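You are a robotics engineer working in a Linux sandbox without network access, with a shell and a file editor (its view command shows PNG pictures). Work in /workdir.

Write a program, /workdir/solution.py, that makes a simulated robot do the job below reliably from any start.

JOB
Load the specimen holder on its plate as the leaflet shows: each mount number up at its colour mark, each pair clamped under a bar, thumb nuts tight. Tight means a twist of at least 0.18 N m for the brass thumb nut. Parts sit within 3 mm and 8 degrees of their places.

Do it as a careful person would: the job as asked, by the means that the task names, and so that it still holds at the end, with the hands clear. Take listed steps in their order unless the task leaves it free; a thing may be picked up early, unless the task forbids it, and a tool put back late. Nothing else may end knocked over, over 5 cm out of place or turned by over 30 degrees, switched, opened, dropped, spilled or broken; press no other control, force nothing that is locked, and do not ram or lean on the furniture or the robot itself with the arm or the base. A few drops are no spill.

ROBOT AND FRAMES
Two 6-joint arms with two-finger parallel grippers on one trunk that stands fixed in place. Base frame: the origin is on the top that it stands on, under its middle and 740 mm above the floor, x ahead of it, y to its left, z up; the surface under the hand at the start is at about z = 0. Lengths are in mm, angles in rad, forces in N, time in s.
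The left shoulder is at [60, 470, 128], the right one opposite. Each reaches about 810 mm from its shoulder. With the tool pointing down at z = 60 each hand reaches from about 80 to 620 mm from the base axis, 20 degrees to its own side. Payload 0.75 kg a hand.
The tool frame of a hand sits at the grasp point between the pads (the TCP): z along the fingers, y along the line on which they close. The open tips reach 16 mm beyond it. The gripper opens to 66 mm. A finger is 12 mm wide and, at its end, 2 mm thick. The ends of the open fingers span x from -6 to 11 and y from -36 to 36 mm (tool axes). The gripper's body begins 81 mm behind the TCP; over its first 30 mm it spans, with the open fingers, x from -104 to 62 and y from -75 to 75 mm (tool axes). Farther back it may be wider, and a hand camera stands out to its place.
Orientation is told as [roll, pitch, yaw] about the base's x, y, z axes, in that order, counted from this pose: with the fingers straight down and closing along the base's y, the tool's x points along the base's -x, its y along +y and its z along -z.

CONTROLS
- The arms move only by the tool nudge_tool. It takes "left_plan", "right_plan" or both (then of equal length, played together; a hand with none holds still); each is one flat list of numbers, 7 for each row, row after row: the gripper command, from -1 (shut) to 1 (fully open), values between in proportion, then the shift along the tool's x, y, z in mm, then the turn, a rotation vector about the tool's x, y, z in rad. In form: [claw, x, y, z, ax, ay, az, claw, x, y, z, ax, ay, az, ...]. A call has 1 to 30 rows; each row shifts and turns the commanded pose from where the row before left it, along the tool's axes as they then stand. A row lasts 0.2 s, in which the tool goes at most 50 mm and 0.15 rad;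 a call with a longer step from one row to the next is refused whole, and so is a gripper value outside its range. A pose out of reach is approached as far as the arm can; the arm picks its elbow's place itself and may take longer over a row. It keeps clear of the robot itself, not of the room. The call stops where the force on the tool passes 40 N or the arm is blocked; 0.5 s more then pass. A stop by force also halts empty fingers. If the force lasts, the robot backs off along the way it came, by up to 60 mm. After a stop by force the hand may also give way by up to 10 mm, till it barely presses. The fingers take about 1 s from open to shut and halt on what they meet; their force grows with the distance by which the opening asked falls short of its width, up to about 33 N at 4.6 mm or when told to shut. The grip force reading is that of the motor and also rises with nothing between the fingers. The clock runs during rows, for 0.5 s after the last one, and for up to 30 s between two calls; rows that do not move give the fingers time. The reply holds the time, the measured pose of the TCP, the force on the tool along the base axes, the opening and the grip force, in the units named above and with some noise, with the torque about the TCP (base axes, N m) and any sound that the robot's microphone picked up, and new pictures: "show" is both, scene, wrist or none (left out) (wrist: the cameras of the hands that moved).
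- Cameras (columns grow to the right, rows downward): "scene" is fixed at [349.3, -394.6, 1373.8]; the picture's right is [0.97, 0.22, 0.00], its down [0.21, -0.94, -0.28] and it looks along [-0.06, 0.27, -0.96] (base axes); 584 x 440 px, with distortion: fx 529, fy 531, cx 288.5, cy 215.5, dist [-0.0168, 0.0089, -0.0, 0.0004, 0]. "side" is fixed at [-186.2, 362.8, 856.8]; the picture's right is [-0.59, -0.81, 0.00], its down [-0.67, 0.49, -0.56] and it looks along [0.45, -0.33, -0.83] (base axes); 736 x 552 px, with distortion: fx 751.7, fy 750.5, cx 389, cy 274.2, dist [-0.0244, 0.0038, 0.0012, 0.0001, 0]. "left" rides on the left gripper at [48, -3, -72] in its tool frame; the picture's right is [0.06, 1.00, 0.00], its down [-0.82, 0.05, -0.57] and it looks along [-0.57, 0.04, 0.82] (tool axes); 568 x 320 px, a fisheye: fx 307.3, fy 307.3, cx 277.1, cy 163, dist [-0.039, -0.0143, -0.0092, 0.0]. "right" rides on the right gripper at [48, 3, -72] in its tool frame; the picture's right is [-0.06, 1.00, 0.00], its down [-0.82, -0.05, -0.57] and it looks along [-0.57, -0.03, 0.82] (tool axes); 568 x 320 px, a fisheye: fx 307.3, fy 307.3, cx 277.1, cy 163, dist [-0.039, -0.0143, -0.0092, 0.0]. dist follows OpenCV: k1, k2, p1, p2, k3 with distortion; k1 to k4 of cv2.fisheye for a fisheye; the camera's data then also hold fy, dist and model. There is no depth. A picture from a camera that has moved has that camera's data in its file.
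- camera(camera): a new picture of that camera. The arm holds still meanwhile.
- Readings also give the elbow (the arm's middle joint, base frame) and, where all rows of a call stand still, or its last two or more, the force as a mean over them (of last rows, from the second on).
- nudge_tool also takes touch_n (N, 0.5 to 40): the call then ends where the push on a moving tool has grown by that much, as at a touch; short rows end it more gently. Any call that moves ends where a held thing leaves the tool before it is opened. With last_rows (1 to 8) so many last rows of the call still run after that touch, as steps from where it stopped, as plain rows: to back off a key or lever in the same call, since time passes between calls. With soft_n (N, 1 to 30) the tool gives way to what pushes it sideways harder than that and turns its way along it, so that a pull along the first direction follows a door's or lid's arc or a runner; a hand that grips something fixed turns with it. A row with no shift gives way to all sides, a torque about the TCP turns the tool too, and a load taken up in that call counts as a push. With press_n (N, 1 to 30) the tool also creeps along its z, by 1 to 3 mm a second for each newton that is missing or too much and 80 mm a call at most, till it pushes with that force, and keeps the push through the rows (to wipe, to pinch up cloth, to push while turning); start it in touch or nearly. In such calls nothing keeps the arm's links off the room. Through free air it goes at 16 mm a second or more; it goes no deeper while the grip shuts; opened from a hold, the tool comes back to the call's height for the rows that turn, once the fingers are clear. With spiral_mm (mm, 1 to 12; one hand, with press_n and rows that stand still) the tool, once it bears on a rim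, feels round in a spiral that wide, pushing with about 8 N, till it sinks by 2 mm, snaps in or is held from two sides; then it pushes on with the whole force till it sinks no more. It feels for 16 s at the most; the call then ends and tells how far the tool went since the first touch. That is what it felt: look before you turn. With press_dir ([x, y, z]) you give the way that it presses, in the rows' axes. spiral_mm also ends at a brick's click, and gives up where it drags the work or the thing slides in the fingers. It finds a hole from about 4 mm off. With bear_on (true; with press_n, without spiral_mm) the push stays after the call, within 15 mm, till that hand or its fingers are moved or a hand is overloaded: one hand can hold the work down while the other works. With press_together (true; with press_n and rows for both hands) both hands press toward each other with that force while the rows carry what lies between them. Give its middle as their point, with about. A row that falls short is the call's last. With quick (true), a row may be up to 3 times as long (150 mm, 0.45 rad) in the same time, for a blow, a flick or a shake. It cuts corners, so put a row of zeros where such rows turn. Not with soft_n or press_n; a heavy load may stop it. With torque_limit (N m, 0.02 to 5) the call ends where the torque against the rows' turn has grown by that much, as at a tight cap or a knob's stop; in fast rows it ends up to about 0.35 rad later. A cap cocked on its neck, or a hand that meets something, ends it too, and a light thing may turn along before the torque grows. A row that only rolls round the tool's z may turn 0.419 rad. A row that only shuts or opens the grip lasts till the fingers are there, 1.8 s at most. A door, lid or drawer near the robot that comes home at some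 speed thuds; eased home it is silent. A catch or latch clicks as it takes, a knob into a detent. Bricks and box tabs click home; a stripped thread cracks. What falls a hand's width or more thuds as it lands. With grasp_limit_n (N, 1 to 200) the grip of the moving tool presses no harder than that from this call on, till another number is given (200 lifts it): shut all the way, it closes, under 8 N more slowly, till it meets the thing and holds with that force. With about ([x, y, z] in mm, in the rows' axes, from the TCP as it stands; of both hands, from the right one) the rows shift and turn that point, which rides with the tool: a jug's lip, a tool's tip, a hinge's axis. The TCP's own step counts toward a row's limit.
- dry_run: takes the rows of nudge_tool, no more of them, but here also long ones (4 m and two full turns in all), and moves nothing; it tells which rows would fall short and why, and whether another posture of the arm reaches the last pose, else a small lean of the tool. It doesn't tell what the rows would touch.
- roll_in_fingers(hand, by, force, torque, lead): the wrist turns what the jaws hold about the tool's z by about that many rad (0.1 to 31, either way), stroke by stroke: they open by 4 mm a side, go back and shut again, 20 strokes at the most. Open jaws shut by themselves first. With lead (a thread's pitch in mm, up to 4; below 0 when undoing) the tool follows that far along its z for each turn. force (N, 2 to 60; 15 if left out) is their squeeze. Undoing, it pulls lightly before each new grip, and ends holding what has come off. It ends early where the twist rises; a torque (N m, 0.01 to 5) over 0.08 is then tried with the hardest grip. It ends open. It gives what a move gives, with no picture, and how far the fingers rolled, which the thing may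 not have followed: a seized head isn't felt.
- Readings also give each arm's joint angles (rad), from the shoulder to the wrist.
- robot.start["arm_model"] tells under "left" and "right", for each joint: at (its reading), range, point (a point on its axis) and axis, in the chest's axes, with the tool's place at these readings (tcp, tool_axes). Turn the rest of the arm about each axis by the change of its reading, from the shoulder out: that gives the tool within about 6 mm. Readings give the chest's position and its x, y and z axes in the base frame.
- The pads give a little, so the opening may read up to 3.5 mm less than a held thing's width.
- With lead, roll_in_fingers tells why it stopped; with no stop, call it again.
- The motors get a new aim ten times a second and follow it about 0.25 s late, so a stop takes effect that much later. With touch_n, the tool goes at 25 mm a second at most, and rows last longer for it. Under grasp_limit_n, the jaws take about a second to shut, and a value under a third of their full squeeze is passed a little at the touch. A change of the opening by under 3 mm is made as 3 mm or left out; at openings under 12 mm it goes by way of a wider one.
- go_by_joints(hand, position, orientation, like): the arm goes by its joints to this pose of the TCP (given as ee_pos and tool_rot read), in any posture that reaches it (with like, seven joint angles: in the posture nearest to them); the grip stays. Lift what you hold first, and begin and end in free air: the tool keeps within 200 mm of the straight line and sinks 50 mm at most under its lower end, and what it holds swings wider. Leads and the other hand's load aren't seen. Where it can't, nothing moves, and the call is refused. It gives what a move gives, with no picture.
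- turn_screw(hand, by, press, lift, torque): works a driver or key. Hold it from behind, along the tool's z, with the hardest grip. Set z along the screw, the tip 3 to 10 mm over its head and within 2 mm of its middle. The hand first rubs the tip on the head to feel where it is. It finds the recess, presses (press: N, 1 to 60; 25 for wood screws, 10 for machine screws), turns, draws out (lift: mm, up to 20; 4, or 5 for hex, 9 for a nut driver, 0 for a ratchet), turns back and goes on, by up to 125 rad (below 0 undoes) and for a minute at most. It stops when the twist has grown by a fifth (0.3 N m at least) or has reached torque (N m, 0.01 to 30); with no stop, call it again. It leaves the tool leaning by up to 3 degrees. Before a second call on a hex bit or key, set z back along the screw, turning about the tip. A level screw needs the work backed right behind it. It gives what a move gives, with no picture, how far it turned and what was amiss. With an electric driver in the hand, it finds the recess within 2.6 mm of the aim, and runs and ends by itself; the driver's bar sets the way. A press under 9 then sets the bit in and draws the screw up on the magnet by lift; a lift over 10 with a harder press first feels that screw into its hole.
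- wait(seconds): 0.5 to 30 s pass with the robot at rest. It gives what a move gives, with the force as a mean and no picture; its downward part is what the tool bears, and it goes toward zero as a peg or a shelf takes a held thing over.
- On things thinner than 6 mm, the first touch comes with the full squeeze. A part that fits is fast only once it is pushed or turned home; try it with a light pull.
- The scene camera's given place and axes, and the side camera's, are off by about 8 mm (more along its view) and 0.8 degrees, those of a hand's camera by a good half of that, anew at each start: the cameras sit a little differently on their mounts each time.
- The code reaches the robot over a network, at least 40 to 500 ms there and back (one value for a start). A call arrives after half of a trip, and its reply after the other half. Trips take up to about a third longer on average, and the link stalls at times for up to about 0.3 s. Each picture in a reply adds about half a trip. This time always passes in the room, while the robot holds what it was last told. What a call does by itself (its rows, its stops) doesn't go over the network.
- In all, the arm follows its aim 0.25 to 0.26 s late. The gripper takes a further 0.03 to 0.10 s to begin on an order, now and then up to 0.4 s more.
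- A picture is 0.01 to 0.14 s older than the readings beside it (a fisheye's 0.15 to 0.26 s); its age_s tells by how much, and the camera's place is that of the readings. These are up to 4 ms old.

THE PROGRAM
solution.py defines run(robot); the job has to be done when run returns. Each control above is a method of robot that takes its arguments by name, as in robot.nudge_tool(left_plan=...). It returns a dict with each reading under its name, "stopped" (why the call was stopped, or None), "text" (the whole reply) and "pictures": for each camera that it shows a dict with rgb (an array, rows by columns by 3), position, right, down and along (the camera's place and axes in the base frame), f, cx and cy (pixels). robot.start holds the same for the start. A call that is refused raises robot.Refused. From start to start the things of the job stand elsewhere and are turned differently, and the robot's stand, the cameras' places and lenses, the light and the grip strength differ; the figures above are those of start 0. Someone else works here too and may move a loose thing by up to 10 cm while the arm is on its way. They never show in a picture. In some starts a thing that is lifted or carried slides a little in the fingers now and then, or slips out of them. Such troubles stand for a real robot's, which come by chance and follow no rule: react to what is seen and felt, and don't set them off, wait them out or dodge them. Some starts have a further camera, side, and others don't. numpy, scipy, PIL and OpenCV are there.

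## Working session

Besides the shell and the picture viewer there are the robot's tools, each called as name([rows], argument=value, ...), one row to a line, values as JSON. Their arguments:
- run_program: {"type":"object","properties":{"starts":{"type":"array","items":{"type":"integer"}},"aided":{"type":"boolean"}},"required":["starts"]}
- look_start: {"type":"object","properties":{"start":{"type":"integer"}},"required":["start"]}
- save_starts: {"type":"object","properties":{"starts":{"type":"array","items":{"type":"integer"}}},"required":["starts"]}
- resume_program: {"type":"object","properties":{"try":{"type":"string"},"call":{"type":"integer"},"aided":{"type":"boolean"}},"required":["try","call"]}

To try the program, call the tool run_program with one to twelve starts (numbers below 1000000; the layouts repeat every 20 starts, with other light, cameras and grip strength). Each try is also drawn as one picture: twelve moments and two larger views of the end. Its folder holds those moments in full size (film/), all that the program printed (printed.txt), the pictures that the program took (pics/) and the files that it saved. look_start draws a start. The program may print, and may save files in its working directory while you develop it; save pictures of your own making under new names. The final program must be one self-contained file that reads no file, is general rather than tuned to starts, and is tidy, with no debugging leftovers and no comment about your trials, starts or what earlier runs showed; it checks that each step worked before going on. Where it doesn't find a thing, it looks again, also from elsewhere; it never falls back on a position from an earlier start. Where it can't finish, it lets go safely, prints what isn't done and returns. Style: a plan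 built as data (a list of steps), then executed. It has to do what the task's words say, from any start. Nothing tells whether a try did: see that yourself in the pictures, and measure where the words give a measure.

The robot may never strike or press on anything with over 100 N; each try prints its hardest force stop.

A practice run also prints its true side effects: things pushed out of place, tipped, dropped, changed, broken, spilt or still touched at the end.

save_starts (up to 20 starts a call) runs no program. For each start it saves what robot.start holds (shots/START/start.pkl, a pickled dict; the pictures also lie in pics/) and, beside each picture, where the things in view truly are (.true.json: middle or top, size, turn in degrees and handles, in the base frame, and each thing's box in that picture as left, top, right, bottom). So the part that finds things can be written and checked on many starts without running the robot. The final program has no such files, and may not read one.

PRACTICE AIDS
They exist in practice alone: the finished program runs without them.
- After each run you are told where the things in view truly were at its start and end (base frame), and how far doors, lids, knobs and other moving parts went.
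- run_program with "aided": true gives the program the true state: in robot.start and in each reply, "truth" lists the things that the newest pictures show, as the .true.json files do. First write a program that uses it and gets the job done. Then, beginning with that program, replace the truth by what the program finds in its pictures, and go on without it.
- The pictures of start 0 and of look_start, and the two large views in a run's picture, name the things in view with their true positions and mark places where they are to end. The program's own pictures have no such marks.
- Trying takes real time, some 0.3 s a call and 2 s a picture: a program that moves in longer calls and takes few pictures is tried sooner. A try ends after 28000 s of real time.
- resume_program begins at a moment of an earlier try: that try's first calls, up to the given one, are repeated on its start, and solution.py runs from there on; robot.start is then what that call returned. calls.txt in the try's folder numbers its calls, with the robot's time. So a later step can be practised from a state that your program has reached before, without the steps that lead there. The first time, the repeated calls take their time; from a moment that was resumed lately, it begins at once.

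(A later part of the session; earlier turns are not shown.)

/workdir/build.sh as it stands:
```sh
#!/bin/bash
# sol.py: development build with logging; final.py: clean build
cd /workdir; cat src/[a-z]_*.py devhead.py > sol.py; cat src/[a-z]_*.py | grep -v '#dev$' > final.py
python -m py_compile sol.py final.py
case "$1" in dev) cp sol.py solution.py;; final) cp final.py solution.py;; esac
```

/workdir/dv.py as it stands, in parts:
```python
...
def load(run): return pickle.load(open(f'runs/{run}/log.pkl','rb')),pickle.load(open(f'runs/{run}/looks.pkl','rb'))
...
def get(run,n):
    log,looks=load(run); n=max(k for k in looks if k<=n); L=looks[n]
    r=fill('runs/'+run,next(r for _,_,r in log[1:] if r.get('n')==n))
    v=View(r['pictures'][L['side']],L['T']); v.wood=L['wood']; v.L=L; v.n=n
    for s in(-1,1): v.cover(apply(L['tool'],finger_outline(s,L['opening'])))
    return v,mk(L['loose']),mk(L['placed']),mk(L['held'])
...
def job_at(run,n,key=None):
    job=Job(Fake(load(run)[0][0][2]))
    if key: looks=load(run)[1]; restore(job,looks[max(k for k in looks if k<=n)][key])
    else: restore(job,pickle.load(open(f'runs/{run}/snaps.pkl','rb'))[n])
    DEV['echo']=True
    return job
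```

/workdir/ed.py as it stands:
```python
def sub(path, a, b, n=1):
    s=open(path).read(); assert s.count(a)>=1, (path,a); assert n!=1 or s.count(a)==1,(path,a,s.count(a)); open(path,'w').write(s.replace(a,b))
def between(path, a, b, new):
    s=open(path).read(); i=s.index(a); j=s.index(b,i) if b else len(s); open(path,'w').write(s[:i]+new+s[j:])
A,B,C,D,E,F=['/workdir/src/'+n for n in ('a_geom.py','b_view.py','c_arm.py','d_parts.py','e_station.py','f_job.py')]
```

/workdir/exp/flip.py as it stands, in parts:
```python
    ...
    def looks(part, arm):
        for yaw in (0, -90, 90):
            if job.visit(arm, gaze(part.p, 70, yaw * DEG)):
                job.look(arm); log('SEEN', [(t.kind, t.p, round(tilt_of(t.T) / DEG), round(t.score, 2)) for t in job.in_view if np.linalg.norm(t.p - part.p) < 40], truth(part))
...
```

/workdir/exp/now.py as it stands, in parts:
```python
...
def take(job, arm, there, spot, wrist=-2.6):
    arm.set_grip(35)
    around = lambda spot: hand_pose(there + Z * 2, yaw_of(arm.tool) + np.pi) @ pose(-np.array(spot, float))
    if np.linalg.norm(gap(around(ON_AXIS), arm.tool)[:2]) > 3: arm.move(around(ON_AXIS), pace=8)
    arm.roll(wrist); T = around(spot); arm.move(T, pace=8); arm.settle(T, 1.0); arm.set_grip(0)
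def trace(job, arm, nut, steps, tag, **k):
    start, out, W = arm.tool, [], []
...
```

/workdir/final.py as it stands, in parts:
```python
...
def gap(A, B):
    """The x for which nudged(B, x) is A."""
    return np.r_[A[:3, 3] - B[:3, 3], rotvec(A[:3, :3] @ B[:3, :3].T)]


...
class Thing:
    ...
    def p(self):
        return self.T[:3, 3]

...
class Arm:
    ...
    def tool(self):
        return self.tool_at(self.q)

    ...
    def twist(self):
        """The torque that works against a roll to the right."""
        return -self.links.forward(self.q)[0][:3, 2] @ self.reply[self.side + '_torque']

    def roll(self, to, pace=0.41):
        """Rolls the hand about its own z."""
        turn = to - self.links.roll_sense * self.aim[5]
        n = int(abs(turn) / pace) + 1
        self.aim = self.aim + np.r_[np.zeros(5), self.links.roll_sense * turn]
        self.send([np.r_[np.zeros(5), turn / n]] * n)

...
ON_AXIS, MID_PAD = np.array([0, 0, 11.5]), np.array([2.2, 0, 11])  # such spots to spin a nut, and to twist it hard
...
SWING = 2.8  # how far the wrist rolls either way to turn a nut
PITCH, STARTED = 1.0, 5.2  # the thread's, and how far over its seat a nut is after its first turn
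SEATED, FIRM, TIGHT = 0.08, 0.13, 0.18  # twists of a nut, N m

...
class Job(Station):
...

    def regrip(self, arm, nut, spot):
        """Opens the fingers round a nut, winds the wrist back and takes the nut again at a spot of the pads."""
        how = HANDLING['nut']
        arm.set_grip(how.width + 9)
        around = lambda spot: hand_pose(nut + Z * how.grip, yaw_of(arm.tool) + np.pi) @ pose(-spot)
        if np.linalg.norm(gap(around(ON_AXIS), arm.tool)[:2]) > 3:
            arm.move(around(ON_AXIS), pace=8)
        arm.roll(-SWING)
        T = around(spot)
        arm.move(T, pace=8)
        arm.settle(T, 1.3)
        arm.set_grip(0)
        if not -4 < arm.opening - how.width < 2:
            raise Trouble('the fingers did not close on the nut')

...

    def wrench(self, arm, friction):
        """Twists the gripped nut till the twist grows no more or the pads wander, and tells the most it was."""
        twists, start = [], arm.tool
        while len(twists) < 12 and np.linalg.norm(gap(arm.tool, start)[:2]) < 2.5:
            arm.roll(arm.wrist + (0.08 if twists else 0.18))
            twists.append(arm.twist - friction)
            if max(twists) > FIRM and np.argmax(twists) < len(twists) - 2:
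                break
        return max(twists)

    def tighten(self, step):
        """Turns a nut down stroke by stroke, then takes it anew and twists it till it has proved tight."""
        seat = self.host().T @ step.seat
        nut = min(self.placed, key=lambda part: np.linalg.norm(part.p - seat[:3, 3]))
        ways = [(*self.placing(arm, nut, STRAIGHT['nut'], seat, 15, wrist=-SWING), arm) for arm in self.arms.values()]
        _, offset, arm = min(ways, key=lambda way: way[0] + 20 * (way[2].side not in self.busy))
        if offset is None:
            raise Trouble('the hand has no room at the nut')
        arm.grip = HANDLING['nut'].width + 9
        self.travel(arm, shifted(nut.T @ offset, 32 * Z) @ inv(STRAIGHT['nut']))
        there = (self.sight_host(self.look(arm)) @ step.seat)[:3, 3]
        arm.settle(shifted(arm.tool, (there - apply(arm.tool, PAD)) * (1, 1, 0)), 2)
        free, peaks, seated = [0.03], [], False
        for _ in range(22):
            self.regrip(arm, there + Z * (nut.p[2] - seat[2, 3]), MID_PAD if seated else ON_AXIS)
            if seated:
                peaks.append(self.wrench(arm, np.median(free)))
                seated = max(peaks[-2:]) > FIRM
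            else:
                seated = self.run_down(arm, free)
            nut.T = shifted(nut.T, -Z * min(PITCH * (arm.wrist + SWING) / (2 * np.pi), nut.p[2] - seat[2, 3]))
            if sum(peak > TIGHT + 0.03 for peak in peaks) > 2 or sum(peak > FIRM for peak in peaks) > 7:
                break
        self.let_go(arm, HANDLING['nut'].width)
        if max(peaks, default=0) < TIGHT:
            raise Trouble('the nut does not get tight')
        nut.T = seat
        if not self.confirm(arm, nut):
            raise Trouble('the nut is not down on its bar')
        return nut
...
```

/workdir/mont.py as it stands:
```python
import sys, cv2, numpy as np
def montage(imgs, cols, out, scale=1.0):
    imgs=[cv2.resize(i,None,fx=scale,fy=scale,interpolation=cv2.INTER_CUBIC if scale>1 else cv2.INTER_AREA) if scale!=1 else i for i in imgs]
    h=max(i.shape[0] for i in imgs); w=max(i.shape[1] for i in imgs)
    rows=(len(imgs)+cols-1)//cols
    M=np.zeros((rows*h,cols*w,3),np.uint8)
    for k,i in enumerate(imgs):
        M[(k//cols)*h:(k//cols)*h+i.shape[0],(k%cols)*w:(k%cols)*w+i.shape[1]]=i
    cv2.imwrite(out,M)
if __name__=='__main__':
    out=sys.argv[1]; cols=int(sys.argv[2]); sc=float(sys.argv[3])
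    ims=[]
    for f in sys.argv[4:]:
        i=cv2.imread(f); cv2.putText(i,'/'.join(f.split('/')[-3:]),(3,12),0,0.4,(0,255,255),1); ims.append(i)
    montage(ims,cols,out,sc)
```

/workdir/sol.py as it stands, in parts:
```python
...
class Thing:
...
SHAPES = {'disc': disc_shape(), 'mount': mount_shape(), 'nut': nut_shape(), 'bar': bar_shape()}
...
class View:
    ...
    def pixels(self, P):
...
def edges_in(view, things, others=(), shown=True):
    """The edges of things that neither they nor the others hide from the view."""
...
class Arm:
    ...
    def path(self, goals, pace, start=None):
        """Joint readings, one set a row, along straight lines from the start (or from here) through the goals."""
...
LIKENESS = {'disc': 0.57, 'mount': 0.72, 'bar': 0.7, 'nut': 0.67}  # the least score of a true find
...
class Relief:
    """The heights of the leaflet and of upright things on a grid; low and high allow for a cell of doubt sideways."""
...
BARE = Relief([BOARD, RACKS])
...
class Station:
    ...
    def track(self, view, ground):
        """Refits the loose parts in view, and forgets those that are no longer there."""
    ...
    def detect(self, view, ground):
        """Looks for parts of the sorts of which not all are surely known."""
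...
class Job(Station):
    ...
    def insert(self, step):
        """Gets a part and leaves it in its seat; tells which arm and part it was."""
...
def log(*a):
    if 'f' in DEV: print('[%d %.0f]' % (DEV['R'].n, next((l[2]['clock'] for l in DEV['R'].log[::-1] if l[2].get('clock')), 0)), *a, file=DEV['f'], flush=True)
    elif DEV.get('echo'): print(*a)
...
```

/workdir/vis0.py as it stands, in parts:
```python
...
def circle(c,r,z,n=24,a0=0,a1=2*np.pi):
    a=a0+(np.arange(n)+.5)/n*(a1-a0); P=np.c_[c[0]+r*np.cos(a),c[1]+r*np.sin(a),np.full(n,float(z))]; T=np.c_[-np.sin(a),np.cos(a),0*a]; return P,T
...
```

```bash
cd /workdir && rm exp/now.py && python - <<'E'
from ed import *
sub(F,'''    def regrip(self, arm, nut, spot):
        """Opens the fingers round a nut, winds the wrist back and takes the nut again at a spot of the pads."""''','''    def regrip(self, arm, nut, spot, wrist):
        """Opens the fingers round a nut, winds the wrist back so far and takes the nut again at a spot of the pads."""''')
sub(F,'''        arm.roll(-SWING)
        T = around(spot)''','''        arm.roll(wrist)
        T = around(spot)''')
between(F,'''    def wrench(self, arm, friction):''','''    def tighten(self, step):''','''    def wrench(self, arm, friction):
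        """Twists the gripped nut till the pads have slid over a whole ridge of it or wander; tells the most twist."""
        twists, start = [], arm.tool
        while len(twists) < 9 and np.linalg.norm(gap(arm.tool, start)[:2]) < 2.5:
            arm.roll(arm.wrist + (0.08 if twists else 0.16))
            twists.append(arm.twist - friction)
            if max(twists) > max(AMPLE, twists[-1]):
                break
        log('   wrench', np.array(twists), gap(arm.tool, start)[:3] @ arm.tool[:3, :3], arm.reply[arm.side + '_ft_force'], arm.opening)  #dev
        return max(twists)

''')
sub(F,'''            self.regrip(arm, there + Z * (nut.p[2] - seat[2, 3]), MID_PAD if seated else ON_AXIS)
''','''            wrist = -SWING + RIDGE * (0.38 * len(peaks) % 1)  # so that the pads meet the ridges differently each time
            self.regrip(arm, there + Z * (nut.p[2] - seat[2, 3]), MID_PAD if seated else ON_AXIS, wrist)
''')
sub(F,"if sum(peak > TIGHT + 0.03 for peak in peaks) > 2 or","if sum(peak > AMPLE for peak in peaks) > 2 or")
sub(F,"SEATED, FIRM, TIGHT = 0.08, 0.13, 0.18  # twists of a nut, N m","RIDGE = 0.4  # the turn from one ridge of a nut's knurl to the next\nSEATED, FIRM, TIGHT, AMPLE = 0.08, 0.13, 0.18, 0.24  # twists of a nut, N m")
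E
./build.sh dev; awk 'length>120' final.py; sed -n '/STEP bar over the black/,/STEP nut onto/p' runs/042_start4017/out.txt | cut -c1-220 | head -70
```

```text
[222 484] STEP bar over the black pair
[222 484] MARK
[222 484] TROUBLE it cannot be got hold of None
[224 494] STEP bar over the black pair
[224 494] MARK
[225 498]   crossed 339 50 [-1.44 -1.01 -0.64]
[226 502]   crossed 266 50 [-2.93  1.26 -5.94]
[227 502]   look left 154 0.93 [-0.12  0.86 -0.31] [-0.02 -0.07 -0.01]
[228 510]   crossed 50 50 [ 2.55  0.29 -0.19]
[229 510]   look left 143 0.93 [-0.35 -0.2  -0.07] [-0.06 -0.1   0.05]
[231 526]   crossed 66 50 [-0.04 -1.82  2.37]
[232 526]   look left 154 1.0 [-1.32  0.13 -0.67] [-0.05 -0.24  0.05]
[233 534]   crossed 47 50 [ 0.85 -0.35 -2.1 ]
[234 534]   look left 187 0.95 [-0.33  1.    0.26] [-0.1  -0.04 -0.05]
[235 538]   crossed 90 50 [-1.1  -0.59 -2.4 ]
[236 538]   look left 209 0.98 [-0.34 -0.18 -0.76] [ 0.12 -0.12 -0.05]
[237 545]   crossed 206 50 [-2.29 -1.34  2.35]
[238 545]   look left 145 1.0 [ 0.51  0.02 -0.22] [ 0.09 -0.03  0.01]
[239 552]   crossed 102 50 [ 1.99  1.52 -0.6 ]
[240 552]   look left 149 0.99 [-0.54  0.01 -0.15] [ 0.01 -0.05 -0.06]
[241 556]   crossed 134 50 [-0.59  0.23 -4.16]
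[242 556]   look left 95 0.89 [-0.24  1.39  0.56] [-0.13  0.06 -0.08]
[242 556]    found bar black [ -0.03 334.25  25.  ] 0 0.79
[242 556] choose left [ -0.03 334.25  25.  ] 0 hand 0 lean 0 False
[243 566]   crossed 271 50 [-0.64 -1.88  2.21]
[244 566]   look left 29 1.0 [-0.09 -0.45 -0.13] [ 0.16  0.03 -0.04]
[244 566]  pick bar black [  0.52 334.96  24.98] 0.79 change [ 0.56  0.72 -0.02] [ 0.   0.  -0.3] ('true', array([  0., 335.,  25.]), -90.0, 0)
[246 570]    at [0.07 0.19 0.54]
[247 572]    gripped 15.6 20.7
[248 578]   crossed 308 104 [-0.82  0.38 -8.58]
[249 578]    loose [ 0.57  0.43 -0.64] [-0.05  0.25 -0.05] ('true-hold', array([ 0.51,  0.  , -0.16]), 1)
[249 578]    held [0.85, 0.79] [ 0.42  0.44 -0.19] [-0.09 -0.22  0.01] at [ 1.11  0.44 11.98]
[249 578]   look left 53 0.93 [-0.58 -0.78  0.19] [ 0.12 -0.14  0.15]
[249 578]    host 137 0.96 [0.26 0.33 0.87] [-0.04  0.17 -0.01]
[250 580]    lower 25 [ 0.4   1.11 25.01] [ 0.19  0.13 -0.01] [3.1, -4.9, -0.9]
[251 581]    lower 22.5 [ 0.12  0.26 22.82] [0.   0.04 0.  ] [1.6, -3.6, -0.1]
[252 583]    lower 20.5 [ 0.04  0.33 18.61] [-0.06 -0.06  0.03] [3.3, -4.8, -0.1]
[253 584]    lower 12 [ 0.68 -0.21 15.01] [-0.17 -0.26  0.04] [0.7, -1.3, 1.5]
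[254 588]    wiggled 2 [-0.11  0.55 11.11] [-1.6, 3.7, -1.6]
[255 590]    lower -4 [ 0.89 -0.28 -0.69] [-0.14 -0.22 -0.07] [0.6, -1.0, 5.7]
[258 595]   look left 62 0.85 [-0.6  -0.66  0.63] [0.19 0.03 0.05]
[258 595]    host 179 0.94 [0.25 0.25 0.78] [-0.1   0.03 -0.02]
[258 595]  sits bar 91 0.74 [ 0.73 -0.47 -1.4 ] [-0.26  0.53 -0.09] ('true', array([20., 33., 54.]), -30.0, 0)
[258 595] STEP nut onto the stud over the red pair
```

```bash
cd /workdir && grep -n -E "found|forget|choose|STEP" runs/042_start4017/out.txt | cut -c1-160 | head -60; cat crop.py | head -40
```

```text
10:[11 33]    found disc steel [  0.   195.47  20.37] 0 0.78
13:[13 44]    found bar black [ 55.31 335.13  25.01] 0 0.75
14:[13 44]    found bar black [-55.01 335.38  25.  ] 0 0.75
15:[13 44]    found bar black [  0.29 335.36  25.02] 0 0.88
18:[15 52]    found bar black [ 55.32 335.    24.98] 0 0.77
19:[15 52]    found bar black [-54.96 335.13  25.  ] 0 0.79
31:[28 86]    found mount red [ -49.46 -139.82   22.94] 0 0.92
32:[28 86]    found mount black [ -49.57 -200.21   22.97] 0 0.91
35:[30 94]    found mount green [  84.92 -201.3    22.98] 0 0.92
36:[30 94]    found mount black [ -50.5  -199.89   22.96] 0 0.93
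37:[30 94]    found mount black [  70.84 -124.81   22.97] 0 0.94
40:[32 98]    found mount green [ -74.57 -266.83   22.98] 0 0.92
41:[32 98]    found nut brass [-113.63 -320.76   19.53] 0 0.84
42:[32 98]    found nut brass [  58.3  -289.62   19.51] 0 0.86
43:[32 98]    found nut brass [  -5.11 -339.92   19.5 ] 0 0.84
46:[34 101]    found mount red [ 113.62 -261.94   22.97] 0 0.95
51:[38 112] STEP disc onto the pins
53:[38 112] choose left [  0.1  195.15  20.36] 0 hand 12 lean 12 False
77:[58 152] STEP red mount 1 into its pocket
79:[58 152] choose right [ -50.49 -139.43   23.03] 0 hand 0 lean 0 False
103:[77 190] STEP red mount 2 into its pocket
105:[77 190] choose right [ 113.62 -261.94   22.97] 0 hand 0 lean 0 False
129:[96 224] STEP green mount 1 into its pocket
131:[96 224] choose right [ -73.53 -266.4    22.99] 0 hand 0 lean 0 False
154:[114 256] STEP green mount 2 into its pocket
156:[114 256] choose right [  85.22 -199.92   22.96] 0 hand 0 lean 0 False
179:[132 287] STEP black mount 1 into its pocket
181:[132 287] choose right [ -49.03 -198.97   22.93] 0 hand 0 lean 0 False
204:[150 321] STEP black mount 2 into its pocket
206:[150 321] choose right [  71.36 -124.55   22.9 ] 0 hand 0 lean 0 False
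230:[171 362] STEP bar over the red pair
232:[171 362] choose left [-54.88 335.24  25.07] 0 hand 0 lean 0 False
236:[175 378]    found bar black [ 67.22 404.83   8.  ] 90 0.7
255:[190 408] STEP bar over the green pair
257:[190 408] choose left [ 56.36 335.08  24.98] 0 hand 0 lean 0 [-111.   80.   17.]
272:[203 439] choose right [-111.16   80.06   16.98] 0 hand 0 lean 0 False
296:[222 484] STEP bar over the black pair
299:[224 494] STEP bar over the black pair
318:[242 556]    found bar black [ -0.03 334.25  25.  ] 0 0.79
319:[242 556] choose left [ -0.03 334.25  25.  ] 0 hand 0 lean 0 False
339:[258 595] STEP nut onto the stud over the red pair
341:[258 595] choose right [  58.63 -289.62   19.49] 0 hand 0 lean 0 False
367:[280 643] STEP nut tight over the red pair
417:[470 890] STEP nut onto the stud over the green pair
419:[470 890] choose right [-113.38 -321.34   19.53] 0 hand 0 lean 0 False
438:[487 935] STEP nut tight over the green pair
488:[675 1180] STEP nut onto the stud over the black pair
490:[675 1180] choose right [  -4.13 -339.83   19.5 ] 0 hand 0 lean 0 False
510:[693 1226] STEP nut tight over the black pair
from dv import *
import sys
def crop(run,n,p,half=60,scale=4,things=()):
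    v=get(run,n)[0]; u=v.pixels(np.array(p,float)); M=np.array([[scale,0,scale*(half-u[0])],[0,scale,scale*(half-u[1])]],float)
    im=cv2.warpAffine(v.rgb,M,(2*half*scale,)*2,flags=cv2.INTER_CUBIC)
    for t in things:
        for w in v.pixels(edges_in(v,[t])[:,:3]): cv2.circle(im,tuple(np.round(M@np.r_[w,1]).astype(int)),1,(255,0,255),-1)
    cv2.putText(im,str(v.n),(3,14),0,.5,(255,255,0),1)
    return im
if __name__=='__main__':
    rows=[]
    for a in sys.argv[1:]:
        run,p,ns=a.split(':'); rows.append(np.hstack([crop(run,int(n),eval(p),50,4) for n in ns.split(',')]))
    cv2.imwrite('v/m.png',np.vstack(rows)[...,::-1])
```

```bash
cd /workdir && sed -n 228,240p runs/042_start4017/out.txt | cut -c1-200; python - <<'E'
from dv import *
from crop import crop
run='runs/042_start4017'
import pickle
L=pickle.load(open(run+'/looks.pkl','rb'))
for n in sorted(L):
    if n<=225: print(n,[(t[2][:3,3].round().tolist(),round(t[3],2)) for t in L[n]['loose'] if t[0]=='bar']) if n in (13,15,17,19,39,40,41,42,43,173,175,192,194) else None
E
python pics.py 2>&1 | tail -3; sed -n 1,30p pics.py; sed -n 1,284p src/d_parts.py
```

```text
[171 362]    host 192 0.98 [0.57 0.26 0.72] [-0.13  0.21  0.16]
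[171 362]  sits mount 37 0.73 [ 0.67 -0.16  0.41] [ 0.02 -0.31 -0.56] ('true', array([ 1., 45., 38.]), -48.0, 0)
[171 362] STEP bar over the red pair
[171 362] MARK
[171 362] choose left [-54.88 335.24  25.07] 0 hand 0 lean 0 False
[173 372]   crossed 389 98 [ 0.37 -3.44  0.42]
[174 378]   crossed 244 50 [-3.07  0.25 -1.7 ]
[175 378]   look left 38 1.0 [-0.41 -0.4  -0.06] [0.09 0.1  0.02]
[175 378]    found bar black [ 67.22 404.83   8.  ] 90 0.7
[175 378]  pick bar black [-54.22 334.92  25.  ] 0.8 change [ 0.66 -0.32 -0.07] [ 0.   -0.   -0.91] ('true', array([-55., 335.,  25.]), -90.0, 0)
[177 383]    at [ 0.53 -0.01 -0.65]
[178 384]    gripped 15.6 20.8
[179 391]   crossed 341 104 [ 1.    0.06 -8.86]
13 [([55.0, 335.0, 25.0], 0.75), ([-55.0, 335.0, 25.0], 0.75), ([0.0, 335.0, 25.0], 0.88)]
15 [([0.0, 335.0, 25.0], 0.88), ([55.0, 335.0, 25.0], 0.77), ([-55.0, 335.0, 25.0], 0.79)]
17 [([1.0, 335.0, 25.0], 0.8), ([55.0, 335.0, 25.0], 0.83), ([-55.0, 335.0, 25.0], 0.85)]
19 [([0.0, 335.0, 25.0], 0.93), ([55.0, 335.0, 25.0], 0.83), ([-55.0, 335.0, 25.0], 0.91)]
41 [([0.0, 335.0, 25.0], 0.93), ([55.0, 335.0, 25.0], 0.83), ([-55.0, 335.0, 25.0], 0.91)]
175 [([56.0, 335.0, 25.0], 0.8), ([-54.0, 335.0, 25.0], 0.8), ([67.0, 405.0, 8.0], 0.7)]
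192 [([56.0, 335.0, 25.0], 0.82), ([67.0, 405.0, 8.0], 0.7)]
    run="runs/"+sys.argv[1]; F=files(run); ims=[]
                ~~~~~~~~^^^
IndexError: list index out of range
import sys, cv2
from rec import files
from mont import montage
run="runs/"+sys.argv[1]; F=files(run); ims=[]
for n in map(int,sys.argv[3:]):
    n=max(k for k in F if k<=n); i=cv2.imread(F[n]); cv2.putText(i,str(n),(3,14),0,.5,(0,255,255),1); ims.append(i)
montage(ims,int(sys.argv[2]),'v/m.png')


# ---------------------------------------------------------------- finding the parts

# Tests on a colour's logarithms against the board's wood: red over green, blue over green, and brightness.
TINTS = {
    'red': lambda r, b, l: (r > 0.62) & (b > -0.6),
    'green': lambda r, b, l: (r < -0.35) & (b < np.minimum(0.4, -0.3 - r)),
    'black': lambda r, b, l: (abs(r + 0.25) < 0.2) & (b > 0.2) & (b < 0.9) & (l < 0.1) | (l < -2.1) & (abs(r) < 0.45),
    'brass': lambda r, b, l: (b < -0.52) & (r > -0.4) & (r < 0.8) & (l > -3.6) | (l > -0.3) & (r < -0.2) & (b < 0.25),
    'steel': lambda r, b, l: (abs(r + 0.3) < 0.25) & (b > 0.25) & (b < 0.9) & (l > -1.2),
    'plate': lambda r, b, l: (r < -0.55) & (b > 0.45) & (l > -2.5),
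}
STOCK = {('disc', 'steel'): 1, ('bar', 'black'): 3, ('mount', 'red'): 2, ('mount', 'green'): 2,
         ('mount', 'black'): 2, ('nut', 'brass'): 3}
LIKENESS = {'disc': 0.57, 'mount': 0.72, 'bar': 0.7, 'nut': 0.67}  # the least score of a true find
WOOD = np.array([(x, y, BOARD_TOP) for x in range(-112, 116, 8) for y in range(-392, 393, 8)])
LEAFLET_HALF, LEAFLET_LEAN = 213.0, 36 * DEG
LEAFLET = Thing('leaflet', Shape([box(40, LEAFLET_HALF, -20, 330, (40, 0))]), pose(127 * X, rot(Y * LEAFLET_LEAN)))


def in_sight(view, P, things, margin):
    shown = view.shows(P)
    for thing in things:
        shown[shown] = ~thing.hides(P[shown], view.eye, margin)
    return shown


def wood_colour(view, things):
    """The logarithm of the board's colour in this view, or None if it shows too little of it."""
    P = WOOD[(np.abs(WOOD[:, :2]).max(1) > PLATE_HALF + 12) & (np.linalg.norm(WOOD - view.eye, axis=1) < 350)]
    P = P[in_sight(view, P, [BOARD], -0.3) & in_sight(view, P, things, 3)]
    return np.median(np.log(view.sample(view.pixels(P[None]))[0] + 0.003), axis=0) if len(P) > 30 else None


def shades(view, P):
    """The colours at points, in the terms of TINTS."""
    red, green, blue = np.moveaxis(np.log(view.sample(view.pixels(P)) + 0.003) - view.wood, -1, 0)
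    return np.array([red - green, blue - green, (red + green + blue) / 3])


def tinted(view, P, colour):
    """Which of the points (an array of rows of them) show that colour."""
    return TINTS[colour](*shades(view, P))


def inside(view, thing, others):
    """A row of points that show a thing, from just inside its edges."""
    return (thing.p + 0.78 * (edges_in(view, [thing], others)[:, :3] - thing.p))[None]


def has_colour(view, thing, others):
    """Whether a thing shows its colour and, if it is the disc, its marks where they belong."""
    if thing.kind == 'disc':
        patch = np.array(list(itertools.product((-3, 0, 3), (-7, 0, 7), (DISC_TOP,))))
        shares = []
        for colour in ('red', 'green'):
            P = apply(thing.T @ flat(polar(60, MARKS[colour]), MARKS[colour]), patch)
            P = P[in_sight(view, P, others, 1) & in_sight(view, P, [thing], -0.3)]
            if len(P) > 3:
                shares.append(tinted(view, P[None], colour).mean())
        return bool(shares) and np.mean(shares) > 0.5
    P = inside(view, thing, others)
    if P.size == 0 or thing.sort == ('mount', 'black') and tinted(view, (P + thing.p) / 2, 'plate').mean() > 0.2:
        return False  # the plate shows through an empty pocket, which is otherwise much like a black mount
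    return tinted(view, P, thing.colour).mean() > (0.22 if thing.colour == 'brass' else 0.4)  # a nut may gleam white


def beside(view, E, mm):
    """Far points on the lines of sight that pass edge samples at that distance, on either side."""
    rays = E[:, :3] - view.eye
    aside = mm * unit(np.cross(rays, E[:, 3:]))
    return view.eye + 1.5 * np.vstack([rays + aside, rays - aside])


def stands_out(view, thing, others):
    """Whether a thing's colour ends at its outline."""
    P = beside(view, edges_in(view, [thing], others), 4)
    P = P[in_sight(view, P, [thing, *others], 2)]
    if len(P) == 0:
        return True
    own = np.median(shades(view, inside(view, thing, others))[:, 0], axis=1)
    return np.all(np.abs(shades(view, P[None])[:, 0].T - own) < (0.22, 0.35, 0.9), axis=1).mean() < 0.3


def is_double(view, thing, others):
    """Whether a thing is only the likeness of another one of its colour that lies behind it."""
    P = view.eye + 1.5 * (inside(view, thing, others)[0] - view.eye)
    return np.any([t.hides(P, view.eye, 1) for t in others if t.colour == thing.colour], axis=0).mean() > 0.65


def is_reversed(view, part, others):
    """Whether the view shows a mount's or a nut's other end than was thought."""
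    facing, angles = unit(view.eye - part.p) @ part.T[:3, 2], np.arange(24) * np.pi / 12
    end = np.sign(facing) * part.shape.points[:, 2].max()
    P = apply(part.T, [[polar(r, a, end) for a in angles] for r in (4.5, 5.5, 6.5, 12)])
    if part.kind not in ('mount', 'nut') or abs(facing) < 0.25 or not in_sight(view, P[2], others, 1).all():
        return False
    if part.kind == 'nut':  # its top is plain, its underside has a collar
        collar = view.offsets(moved(part.T, ring(7.7, end)), 2)[2].mean()
        return abs(facing) > 0.6 and (collar < 0.3 if facing < 0 else collar > 0.55)
    shade = np.log(view.sample(view.pixels(P)) + 0.02)  # a mount's number is on a strip, its steel face is round
    strip = np.abs(np.exp(2j * angles) @ shade[:3].mean(0)).max() / len(angles)
    inset = np.percentile(np.abs(shade[1:3].mean(0) - np.median(shade[3], axis=0)).max(1), 25)
    return strip > 0.11 if facing < 0 else strip < 0.1 and inset > 0.1 + strip


def exposure(view, thing, others):
    """The share of a thing's outline that the view shows."""
    return len(edges_in(view, [thing], others)) / len(thing.edges_from(view.eye))


def align(view, thing, others, trust, expected=None, reaches=(5, 4, 3)):
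    """Moves a thing to where the view shows it and tells how well it fits there."""
    expected = thing.T if expected is None else expected
    fit(view, edges_in(view, [thing], others), thing, expected, trust, reaches)
    E, faint = edges_in(view, [thing], others), False
    if thing.colour == 'black':  # its edges hardly show against itself or other black things
        dark = [t for t in (thing, *others) if t.colour == 'black']
        faint = np.any([t.hides(beside(view, E, 1), view.eye, 0) for t in dark], axis=0).reshape(2, -1).all(0)
    return fit(view, E, thing, expected, trust, (3, 2, 2), faint)


def slid(view, thing, pixels):
    """The thing's pose after a move at its own height by which its picture moves so far."""
    return shifted(thing.T, view.onto(view.pixels(thing.p) + pixels, thing.p[2]) - thing.p)


class Relief:
    """The heights of the leaflet and of upright things on a grid; low and high allow for a cell of doubt sideways."""
    CELL, SIZE = 2.0, np.array([300, 560])
    GRID = np.dstack([CELL * (np.moveaxis(np.indices(SIZE), 0, -1) - SIZE / 2), np.zeros(SIZE)])
    SLOPE = np.maximum(0, GRID[..., 0] - LEAFLET.p[0]) / np.tan(LEAFLET_LEAN) * (np.abs(GRID[..., 1]) < LEAFLET_HALF)

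    def __init__(self, things, under=None):
        self.top = (self.SLOPE if under is None else under.top).copy()
        for thing in things:
            (x0, y0), (x1, y1) = np.transpose(self.cells(thing.p + np.outer((-1, 1), [thing.shape.radius + 4] * 3)))
            top = self.top[x0:x1, y0:y1]
            top[:] = np.maximum(top, thing.top_under(self.GRID[x0:x1, y0:y1].reshape(-1, 3)).reshape(top.shape))
        self.low, self.high = cv2.erode(self.top, np.ones((3, 3))), cv2.dilate(self.top, np.ones((3, 3)))

    def cells(self, P):
        cells = np.clip(np.round(P[..., :2] / self.CELL + self.SIZE / 2), 0, self.SIZE - 1)
        return tuple(np.moveaxis(cells.astype(int), -1, 0))

    def clearance(self, P):
        """How far a set of points (or each of several sets) is above the ground."""
        return np.min(P[..., 2] - self.low[self.cells(P)], axis=-1)

    def carries(self, P, centre, within):
        """Whether a set of points (or each of several sets) touches the ground on all sides of its centre."""
        touching = P[..., 2] - self.high[self.cells(P)] < within
        outward = (P - centre[..., None, :]) @ np.array([polar(1, a) for a in np.arange(8) * np.pi / 4]).T
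        return np.all(np.any(touching[..., None] & (outward > -1), axis=-2), axis=-1)


BARE = Relief([BOARD, RACKS])


def squared(thing):
    """The thing's pose, turned the short way onto a side on which it can lie."""
    up = thing.T[2, :3]
    sides = {'disc': [Z], 'bar': [Z, -Z, Y, -Y]}.get(thing.kind, [Z, -Z, unit(up * (1, 1, 0))])
    side = thing.T[:3, :3] @ max(sides, key=lambda side: side @ up)
    return pose(thing.p, rot(unit(np.cross(side, Z)) * np.arccos(min(1, side[2]))) @ thing.T[:3, :3])


def lies_flat(thing):
    return np.linalg.norm(gap(squared(thing), thing.T)) < 2.5 * DEG


FLAT = spread(np.array([6, 6, 0.25]), np.array([0.05, 0.05, 10]))
TILTED, FREE = spread(np.array([6, 6, 0.7]), 10), spread(np.array([6, 6, 5]), 10)


def rest_flat(view, thing, ground, others):
    """The fits of a thing that lies squarely on each level along the line of sight that would carry it."""
    thing = thing.at(squared(thing))
    body, pixel = thing.points - thing.p, view.pixels(thing.p)
    centres = np.array([view.onto(pixel, z - body[:, 2].min()) for z in range(0, 76, 3)])
    fits = []
    for level in np.unique(ground.low[ground.cells(centres[:, None] + body)].max(1)):
        there = thing.at(pose(view.onto(pixel, level - body[:, 2].min()), thing.T[:3, :3]))
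        if ground.clearance(there.points) > -1 and ground.carries(there.points, there.p, 1.5):
            there.score = align(view, there, others, FLAT).quality
            fits += [there] * bool(ground.carries(there.points, there.p, 1.5))
    return fits


def rest_tilted(view, thing, ground, others):
    """The fit of a thing at its tilt, moved along the line of sight till the ground carries it, if it can."""
    shifts = np.array(sorted(range(-14, 15), key=abs))[:, None] * unit(thing.p - view.eye)
    P = thing.points + shifts[:, None]
    carried = (ground.clearance(P) > -0.5) & ground.carries(P, thing.p + shifts, 2)
    thing = thing.at(shifted(thing.T, shifts[carried.argmax()]))
    thing.score = align(view, thing, others, TILTED).quality - (0.08 if carried.any() else 0.22)
    if thing.kind == 'mount' and np.hypot(*thing.p[:2]) < 55 and thing.points[:, 2].min() < PLATE_TOP + DISC_TOP - 3:
        thing.score += 0.1  # some of its edges are lost in the dark of a pocket
    return thing


def rested(view, thing, ground, others):
    """A loose thing fitted to the view so that it rests on something, with the score of that fit."""
    fits = rest_flat(view, thing, ground, others) if lies_flat(thing) else []
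    if not any(t.score > 0.82 for t in fits):
        free = thing.at(max(fits, key=lambda t: t.score, default=thing).T)
        align(view, free, others, FREE, reaches=(9, 7, 5, 4, 3) if thing.kind == 'disc' else (5, 4, 3))
        if np.linalg.norm(gap(squared(free), free.T)) < 15 * DEG:
            fits += rest_flat(view, free, ground, others)
        fits.append(rest_tilted(view, free, ground, others))
    return max(fits, key=lambda t: t.score)


def is_real(view, thing, ground, others, leniency):
    """Whether a fitted thing is more than a chance likeness."""
    print_behind = LEAFLET.hides(view.eye + 2 * (thing.p - view.eye)[None], view.eye, 0)[0]
    leniency = min(leniency, 0.04) if abs(thing.p[1]) > BOARD_HALF[1] else leniency  # other things lie about there
    return (thing.score + leniency > LIKENESS[thing.kind] + 0.08 * print_behind and has_colour(view, thing, others)
            and (thing.score > 0.8 or stands_out(view, thing, others))
            and ground.clearance(thing.points) > -3.5)


def is_sure(thing):
    return thing.score > LIKENESS[thing.kind] + 0.05 and not thing.doubted


def postures(kind):
    """The ways in which a part may lie, roughly: the usual ones, then the others."""
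    def turned(step, tilts, axis=Y, period=360):
        return [rot(Z * a * DEG) @ rot(axis * t * DEG) for t in tilts for a in range(0, period, step)]
    return {'disc': [turned(6, [0])],
            'bar': [turned(10, [0], period=180), turned(10, [90], X, 180) + turned(12, [20, 40]) + turned(12, [40], X)
                    + [R @ rot(X * np.pi / 2) for R in turned(12, [20])]],
            'mount': [[np.eye(3)], turned(30, [25, 55]) + turned(20, [90], period=180)],
            'nut': [[np.eye(3)], turned(30, [30, 60, 120, 150]) + turned(20, [90]) + [rot(Y * np.pi)]]}[kind]


def recognise(view, kind, colour, pixel, ground, others, leniency):
    """The part of that sort which the view shows near the pixel, or None."""
    found = []
    for rank, turns in enumerate(postures(kind)):
        tried = []
        for R in turns:
            thing = Thing(kind, SHAPES[kind], pose(view.onto(pixel, 25), R), colour)
            for _ in range(2):
                thing.T = pose(view.onto(pixel, thing.p[2] - 0.7 * ground.clearance(thing.points)), R)
            span = int(4 + 0.55 * thing.shape.radius * view.f[0] / np.linalg.norm(thing.p - view.eye))
            E = edges_in(view, [thing])
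            if len(E) > 25:
                score, shift = view.slide(E, min(span, 44))
                tried.append((score / len(E) ** 0.5, thing.at(slid(view, thing, shift))))
        for _, thing in sorted(tried, key=lambda t: -t[0])[:3 + 5 * rank]:
            thing = rested(view, thing, ground, others)
            whole = exposure(view, thing, []) > (0.7 if lies_flat(thing) or kind == 'disc' else 0.85)
            if (whole and exposure(view, thing, others) > 0.5 and is_real(view, thing, ground, others, leniency)
                    and not is_double(view, thing, others)):
                found.append(thing)
        if any(thing.score > LIKENESS[kind] + 0.1 for thing in found):
            break
    return max(found, key=lambda thing: thing.score, default=None)


def blobs(view, kind, colour, hiding):
    """Pixels at the middles of patches of that colour and about the size of that part, on the board and round it."""
    size = {'disc': 100, 'bar': 22}.get(kind, 26)
    middle = np.clip(view.eye[:2], (-80, -320), (80, 320))
    x, y = np.meshgrid(*(middle[:, None] + np.arange(-250, 251, 2.0)))
    P = np.dstack([x, y, np.full_like(x, 22)])
    near = np.hypot(x - view.eye[0], y - view.eye[1]) < 1.2 * (view.eye[2] - 22)
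    near[near] = view.shows(P[near])
    near &= tinted(view, P, colour)
    near[near] = in_sight(view, P[near], hiding, 2)
    density, around = (cv2.GaussianBlur(near.astype(np.float32), (0, 0), size / k) for k in (7, 3))
    density -= 0.6 * around
    peaks = (density > 0.25) & (density >= cv2.dilate(density, np.ones((int(size / 2) | 1,) * 2)))
    patches, spots = cv2.connectedComponents(near.astype(np.uint8))[1], []
    for peak in np.argwhere(peaks)[np.argsort(-density[peaks])]:
        p, patch = P[tuple(peak)], P[patches == patches[tuple(peak)]]
        if kind == 'bar' and len(patch) < 500:
            p = patch.mean(0)
        if all(np.linalg.norm(p - other) > size / 2 for other in spots):
            spots.append(p)
    return [view.pixels(p) for p in spots[:10]]
```

```bash
cd /workdir && python - <<'E'
from dv import *
from crop import crop
run='runs/042_start4017'
import pickle
L=pickle.load(open(run+'/looks.pkl','rb'))
v=get(run,175)[0]; im=cv2.resize(v.rgb,None,fx=2,fy=2)
for k,c,T,s in L[175]['loose']:
    if k=='bar':
        t=Thing(k,SHAPES[k],T,c)
        for w in v.pixels(edges_in(v,[t])[:,:3]): cv2.circle(im,tuple(np.round(2*w).astype(int)),1,(255,0,255),-1)
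cv2.imwrite('v/m.png',im[...,::-1])
E
```

```text
Traceback (most recent call last):
  File "<stdin>", line 6, in <module>
  File "/workdir/dv.py", line 10, in get
    log,looks=load(run); n=max(k for k in looks if k<=n); L=looks[n]
              ~~~~^^^^^
  File "/workdir/dv.py", line 6, in load
    def load(run): return pickle.load(open(f'runs/{run}/log.pkl','rb')),pickle.load(open(f'runs/{run}/looks.pkl','rb'))
                                      ~~~~^^^^^^^^^^^^^^^^^^^^^^^^^^^^
FileNotFoundError: [Errno 2] No such file or directory: 'runs/runs/042_start4017/log.pkl'
```

View /workdir/v/m.png

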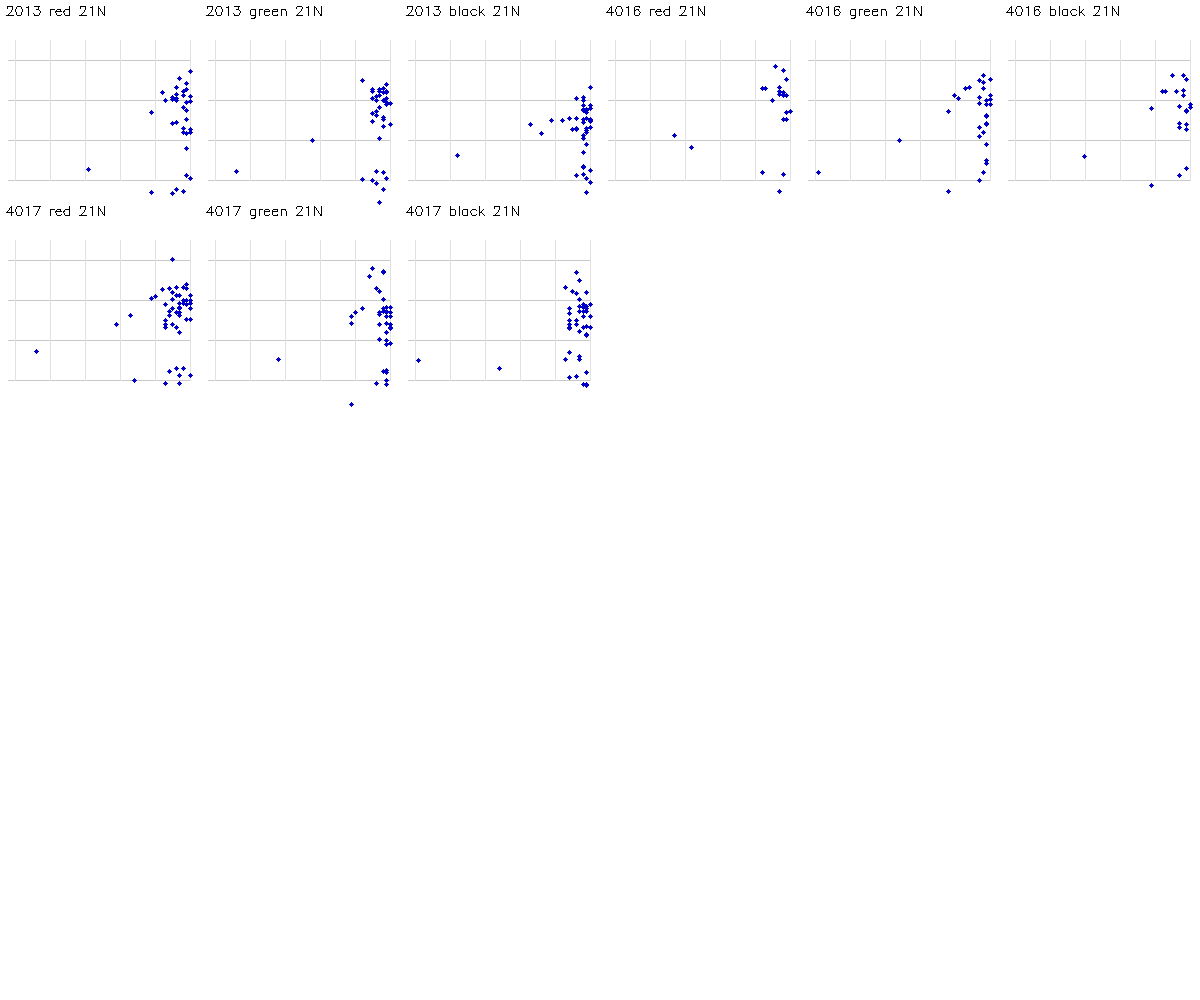

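```bash
cd /workdir && python - <<'E'
from dv import *
run='042_start4017'
L=load(run)[1]
v=get(run,175)[0]; im=cv2.resize(v.rgb,None,fx=2,fy=2)
for k,c,T,s in L[175]['loose']:
    if k=='bar':
        t=Thing(k,SHAPES[k],T,c)
        for w in v.pixels(edges_in(v,[t])[:,:3]): cv2.circle(im,tuple(np.round(2*w).astype(int)),1,(255,0,255),-1)
cv2.imwrite('v/m.png',im[...,::-1])
for n in sorted(L):
    if 19<=n<=175: print(n,[(t[2][:3,3].round().tolist(),round(t[3],2)) for t in L[n]['loose'] if t[0]=='bar']) if n<50 or n>160 else 0
E
```

```text
19 [([0.0, 335.0, 25.0], 0.93), ([55.0, 335.0, 25.0], 0.83), ([-55.0, 335.0, 25.0], 0.91)]
23 [([0.0, 335.0, 25.0], 0.93), ([55.0, 335.0, 25.0], 0.83), ([-55.0, 335.0, 25.0], 0.91)]
26 [([0.0, 335.0, 25.0], 0.93), ([55.0, 335.0, 25.0], 0.83), ([-55.0, 335.0, 25.0], 0.91)]
28 [([0.0, 335.0, 25.0], 0.93), ([55.0, 335.0, 25.0], 0.83), ([-55.0, 335.0, 25.0], 0.91)]
30 [([0.0, 335.0, 25.0], 0.93), ([55.0, 335.0, 25.0], 0.83), ([-55.0, 335.0, 25.0], 0.91)]
32 [([0.0, 335.0, 25.0], 0.93), ([55.0, 335.0, 25.0], 0.83), ([-55.0, 335.0, 25.0], 0.91)]
34 [([0.0, 335.0, 25.0], 0.93), ([55.0, 335.0, 25.0], 0.83), ([-55.0, 335.0, 25.0], 0.91)]
36 [([0.0, 335.0, 25.0], 0.93), ([55.0, 335.0, 25.0], 0.83), ([-55.0, 335.0, 25.0], 0.91)]
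38 [([0.0, 335.0, 25.0], 0.93), ([55.0, 335.0, 25.0], 0.83), ([-55.0, 335.0, 25.0], 0.91)]
41 [([0.0, 335.0, 25.0], 0.93), ([55.0, 335.0, 25.0], 0.83), ([-55.0, 335.0, 25.0], 0.91)]
46 [([0.0, 335.0, 25.0], 0.93), ([55.0, 335.0, 25.0], 0.83), ([-55.0, 335.0, 25.0], 0.91)]
49 [([0.0, 335.0, 25.0], 0.93), ([55.0, 335.0, 25.0], 0.83), ([-55.0, 335.0, 25.0], 0.91)]
162 [([0.0, 335.0, 25.0], 0.93), ([55.0, 335.0, 25.0], 0.83), ([-55.0, 335.0, 25.0], 0.91)]
171 [([0.0, 335.0, 25.0], 0.93), ([55.0, 335.0, 25.0], 0.83), ([-55.0, 335.0, 25.0], 0.91)]
175 [([56.0, 335.0, 25.0], 0.8), ([-54.0, 335.0, 25.0], 0.8), ([67.0, 405.0, 8.0], 0.7)]
```

View /workdir/v/m.png

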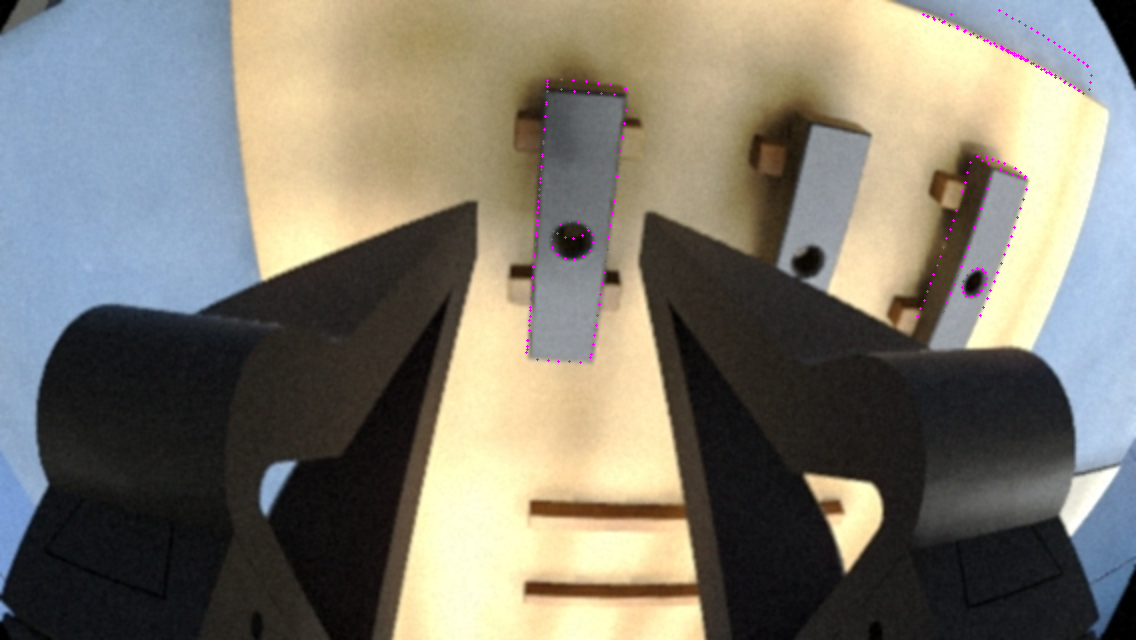

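```bash
cd /workdir && grep -n -A8 "def take_over" src/*.py; cat dv.py; python - <<'E'
from dv import *
run='042_start4017'
job=job_at(run,175)
print(type(job))
E
```

```text
src/a_geom.py:312:    def take_over(self, found):
src/a_geom.py-313-        """Moves to where it was found; of the turns about its axis that look alike, to the one nearest its own."""
src/a_geom.py-314-        turns = range(0, 360, {'disc': 360, 'bar': 180}.get(self.kind, 3))
src/a_geom.py-315-        T = min((found.T @ flat((0, 0, 0), a * DEG) for a in turns), key=lambda T: np.abs(T - self.T).sum())
src/a_geom.py-316-        self.doubted &= alike(T, self.T, 4, 9)
src/a_geom.py-317-        self.T, self.score = T, found.score
src/a_geom.py-318-
src/a_geom.py-319-    def distance(self, P):
src/a_geom.py-320-        return self.shape.distance(apply(inv(self.T), P))
"""Rebuilds the view and known things of a recorded look."""
from u1 import *
from rec import fill
import functools
@functools.cache
def load(run): return pickle.load(open(f'runs/{run}/log.pkl','rb')),pickle.load(open(f'runs/{run}/looks.pkl','rb'))
def mk(ts):
    return [Thing(k,SHAPES[k],T,c,s) for k,c,T,s in ts]
def get(run,n):
    log,looks=load(run); n=max(k for k in looks if k<=n); L=looks[n]
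    r=fill('runs/'+run,next(r for _,_,r in log[1:] if r.get('n')==n))
    v=View(r['pictures'][L['side']],L['T']); v.wood=L['wood']; v.L=L; v.n=n
    for s in(-1,1): v.cover(apply(L['tool'],finger_outline(s,L['opening'])))
    return v,mk(L['loose']),mk(L['placed']),mk(L['held'])
def before(run,n):
    looks=load(run)[1]; L=looks[max(k for k in looks if k<n)]; return mk(L['loose']),mk(L['placed'])
def logs(v,P):
    r,g,b=np.moveaxis(np.log(v.sample(v.pixels(P[None]))[0]+0.003)-v.wood,-1,0); return np.c_[r-g,b-g,(r+g+b)/3]
def truths(run,n):
    log=load(run)[0]; y0={1:65,16:65,13:15}.get(int(run.split('start')[-1].split('_')[0])%20,-35)
    r=next(r for _,_,r in log[1:] if r.get('n')==n)
    return [(t['name'],np.array(t['centre'])-(320,y0,0),t['yaw'],t['tilt']) for t in r.get('truth',[]) if 'yaw' in t]
class Fake:
    def __init__(s,start): s.start=start
def job_at(run,n,key=None):
    job=Job(Fake(load(run)[0][0][2]))
    if key: looks=load(run)[1]; restore(job,looks[max(k for k in looks if k<=n)][key])
    else: restore(job,pickle.load(open(f'runs/{run}/snaps.pkl','rb'))[n])
    DEV['echo']=True
    return jobTraceback (most recent call last):
  File "<stdin>", line 3, in <module>
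  File "/workdir/dv.py", line 28, in job_at
    else: restore(job,pickle.load(open(f'runs/{run}/snaps.pkl','rb'))[n])
                      ~~~~~~~~~~~~~~~~~~~~~~~~~~~~~~~~~~~~~~~~~~~~~~~^^^
KeyError: 175
```

```bash
cd /workdir && python - <<'E'
from dv import *
run='042_start4017'
job=job_at(run,175,'before'); v=get(run,175)[0]
ground=Relief(job.placed,BARE); job.in_view=[]
show=lambda:print([(t.p.round().tolist(),round(t.score,2),t in job.in_view) for t in job.loose if t.kind=='bar'])
show(); job.track(v,ground); show(); job.detect(v,ground); show()
E
python - <<'E'
# how often a sure, unmoved part drops under its likeness in one look
import pickle,glob,numpy as np,sys
sys.path.insert(0,'/workdir')
from u1 import *
n=m=0
for d in sorted(glob.glob('/workdir/runs/04[0-2]*')):
    L=pickle.load(open(d+'/looks.pkl','rb')); K=sorted(L)
    for a,b in zip(K,K[1:]):
        for k,c,T,s in L[a]['loose']:
            for k2,c2,T2,s2 in L[b]['loose']:
                if k==k2 and np.linalg.norm(T[:3,3]-T2[:3,3])<4 and s!=s2:
                    n+=1
                    if s>LIKENESS[k]+.08 and s2<LIKENESS[k]: m+=1; print(d[-14:],b,k,round(s,2),round(s2,2))
print(n,m)
E
```

```text
[([0.0, 335.0, 25.0], 0.93, False), ([55.0, 335.0, 25.0], 0.83, False), ([-55.0, 335.0, 25.0], 0.91, False)]
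[([1.0, 335.0, 25.0], 0.69, True), ([56.0, 335.0, 25.0], 0.8, True), ([-54.0, 335.0, 25.0], 0.8, True)]
   found bar black [ 67.22 404.83   8.  ] 90 0.7
[([56.0, 335.0, 25.0], 0.8, True), ([-54.0, 335.0, 25.0], 0.8, True), ([67.0, 405.0, 8.0], 0.7, True)]
/041_start5103 171 bar 0.85 0.69
/041_start5113 193 bar 0.82 0.7
/041_start5117 185 bar 0.93 0.68
/041_start5117 200 bar 0.81 0.65
/042_start4016 78 nut 0.81 0.59
/042_start4016 175 bar 0.9 0.65
1223 6
```

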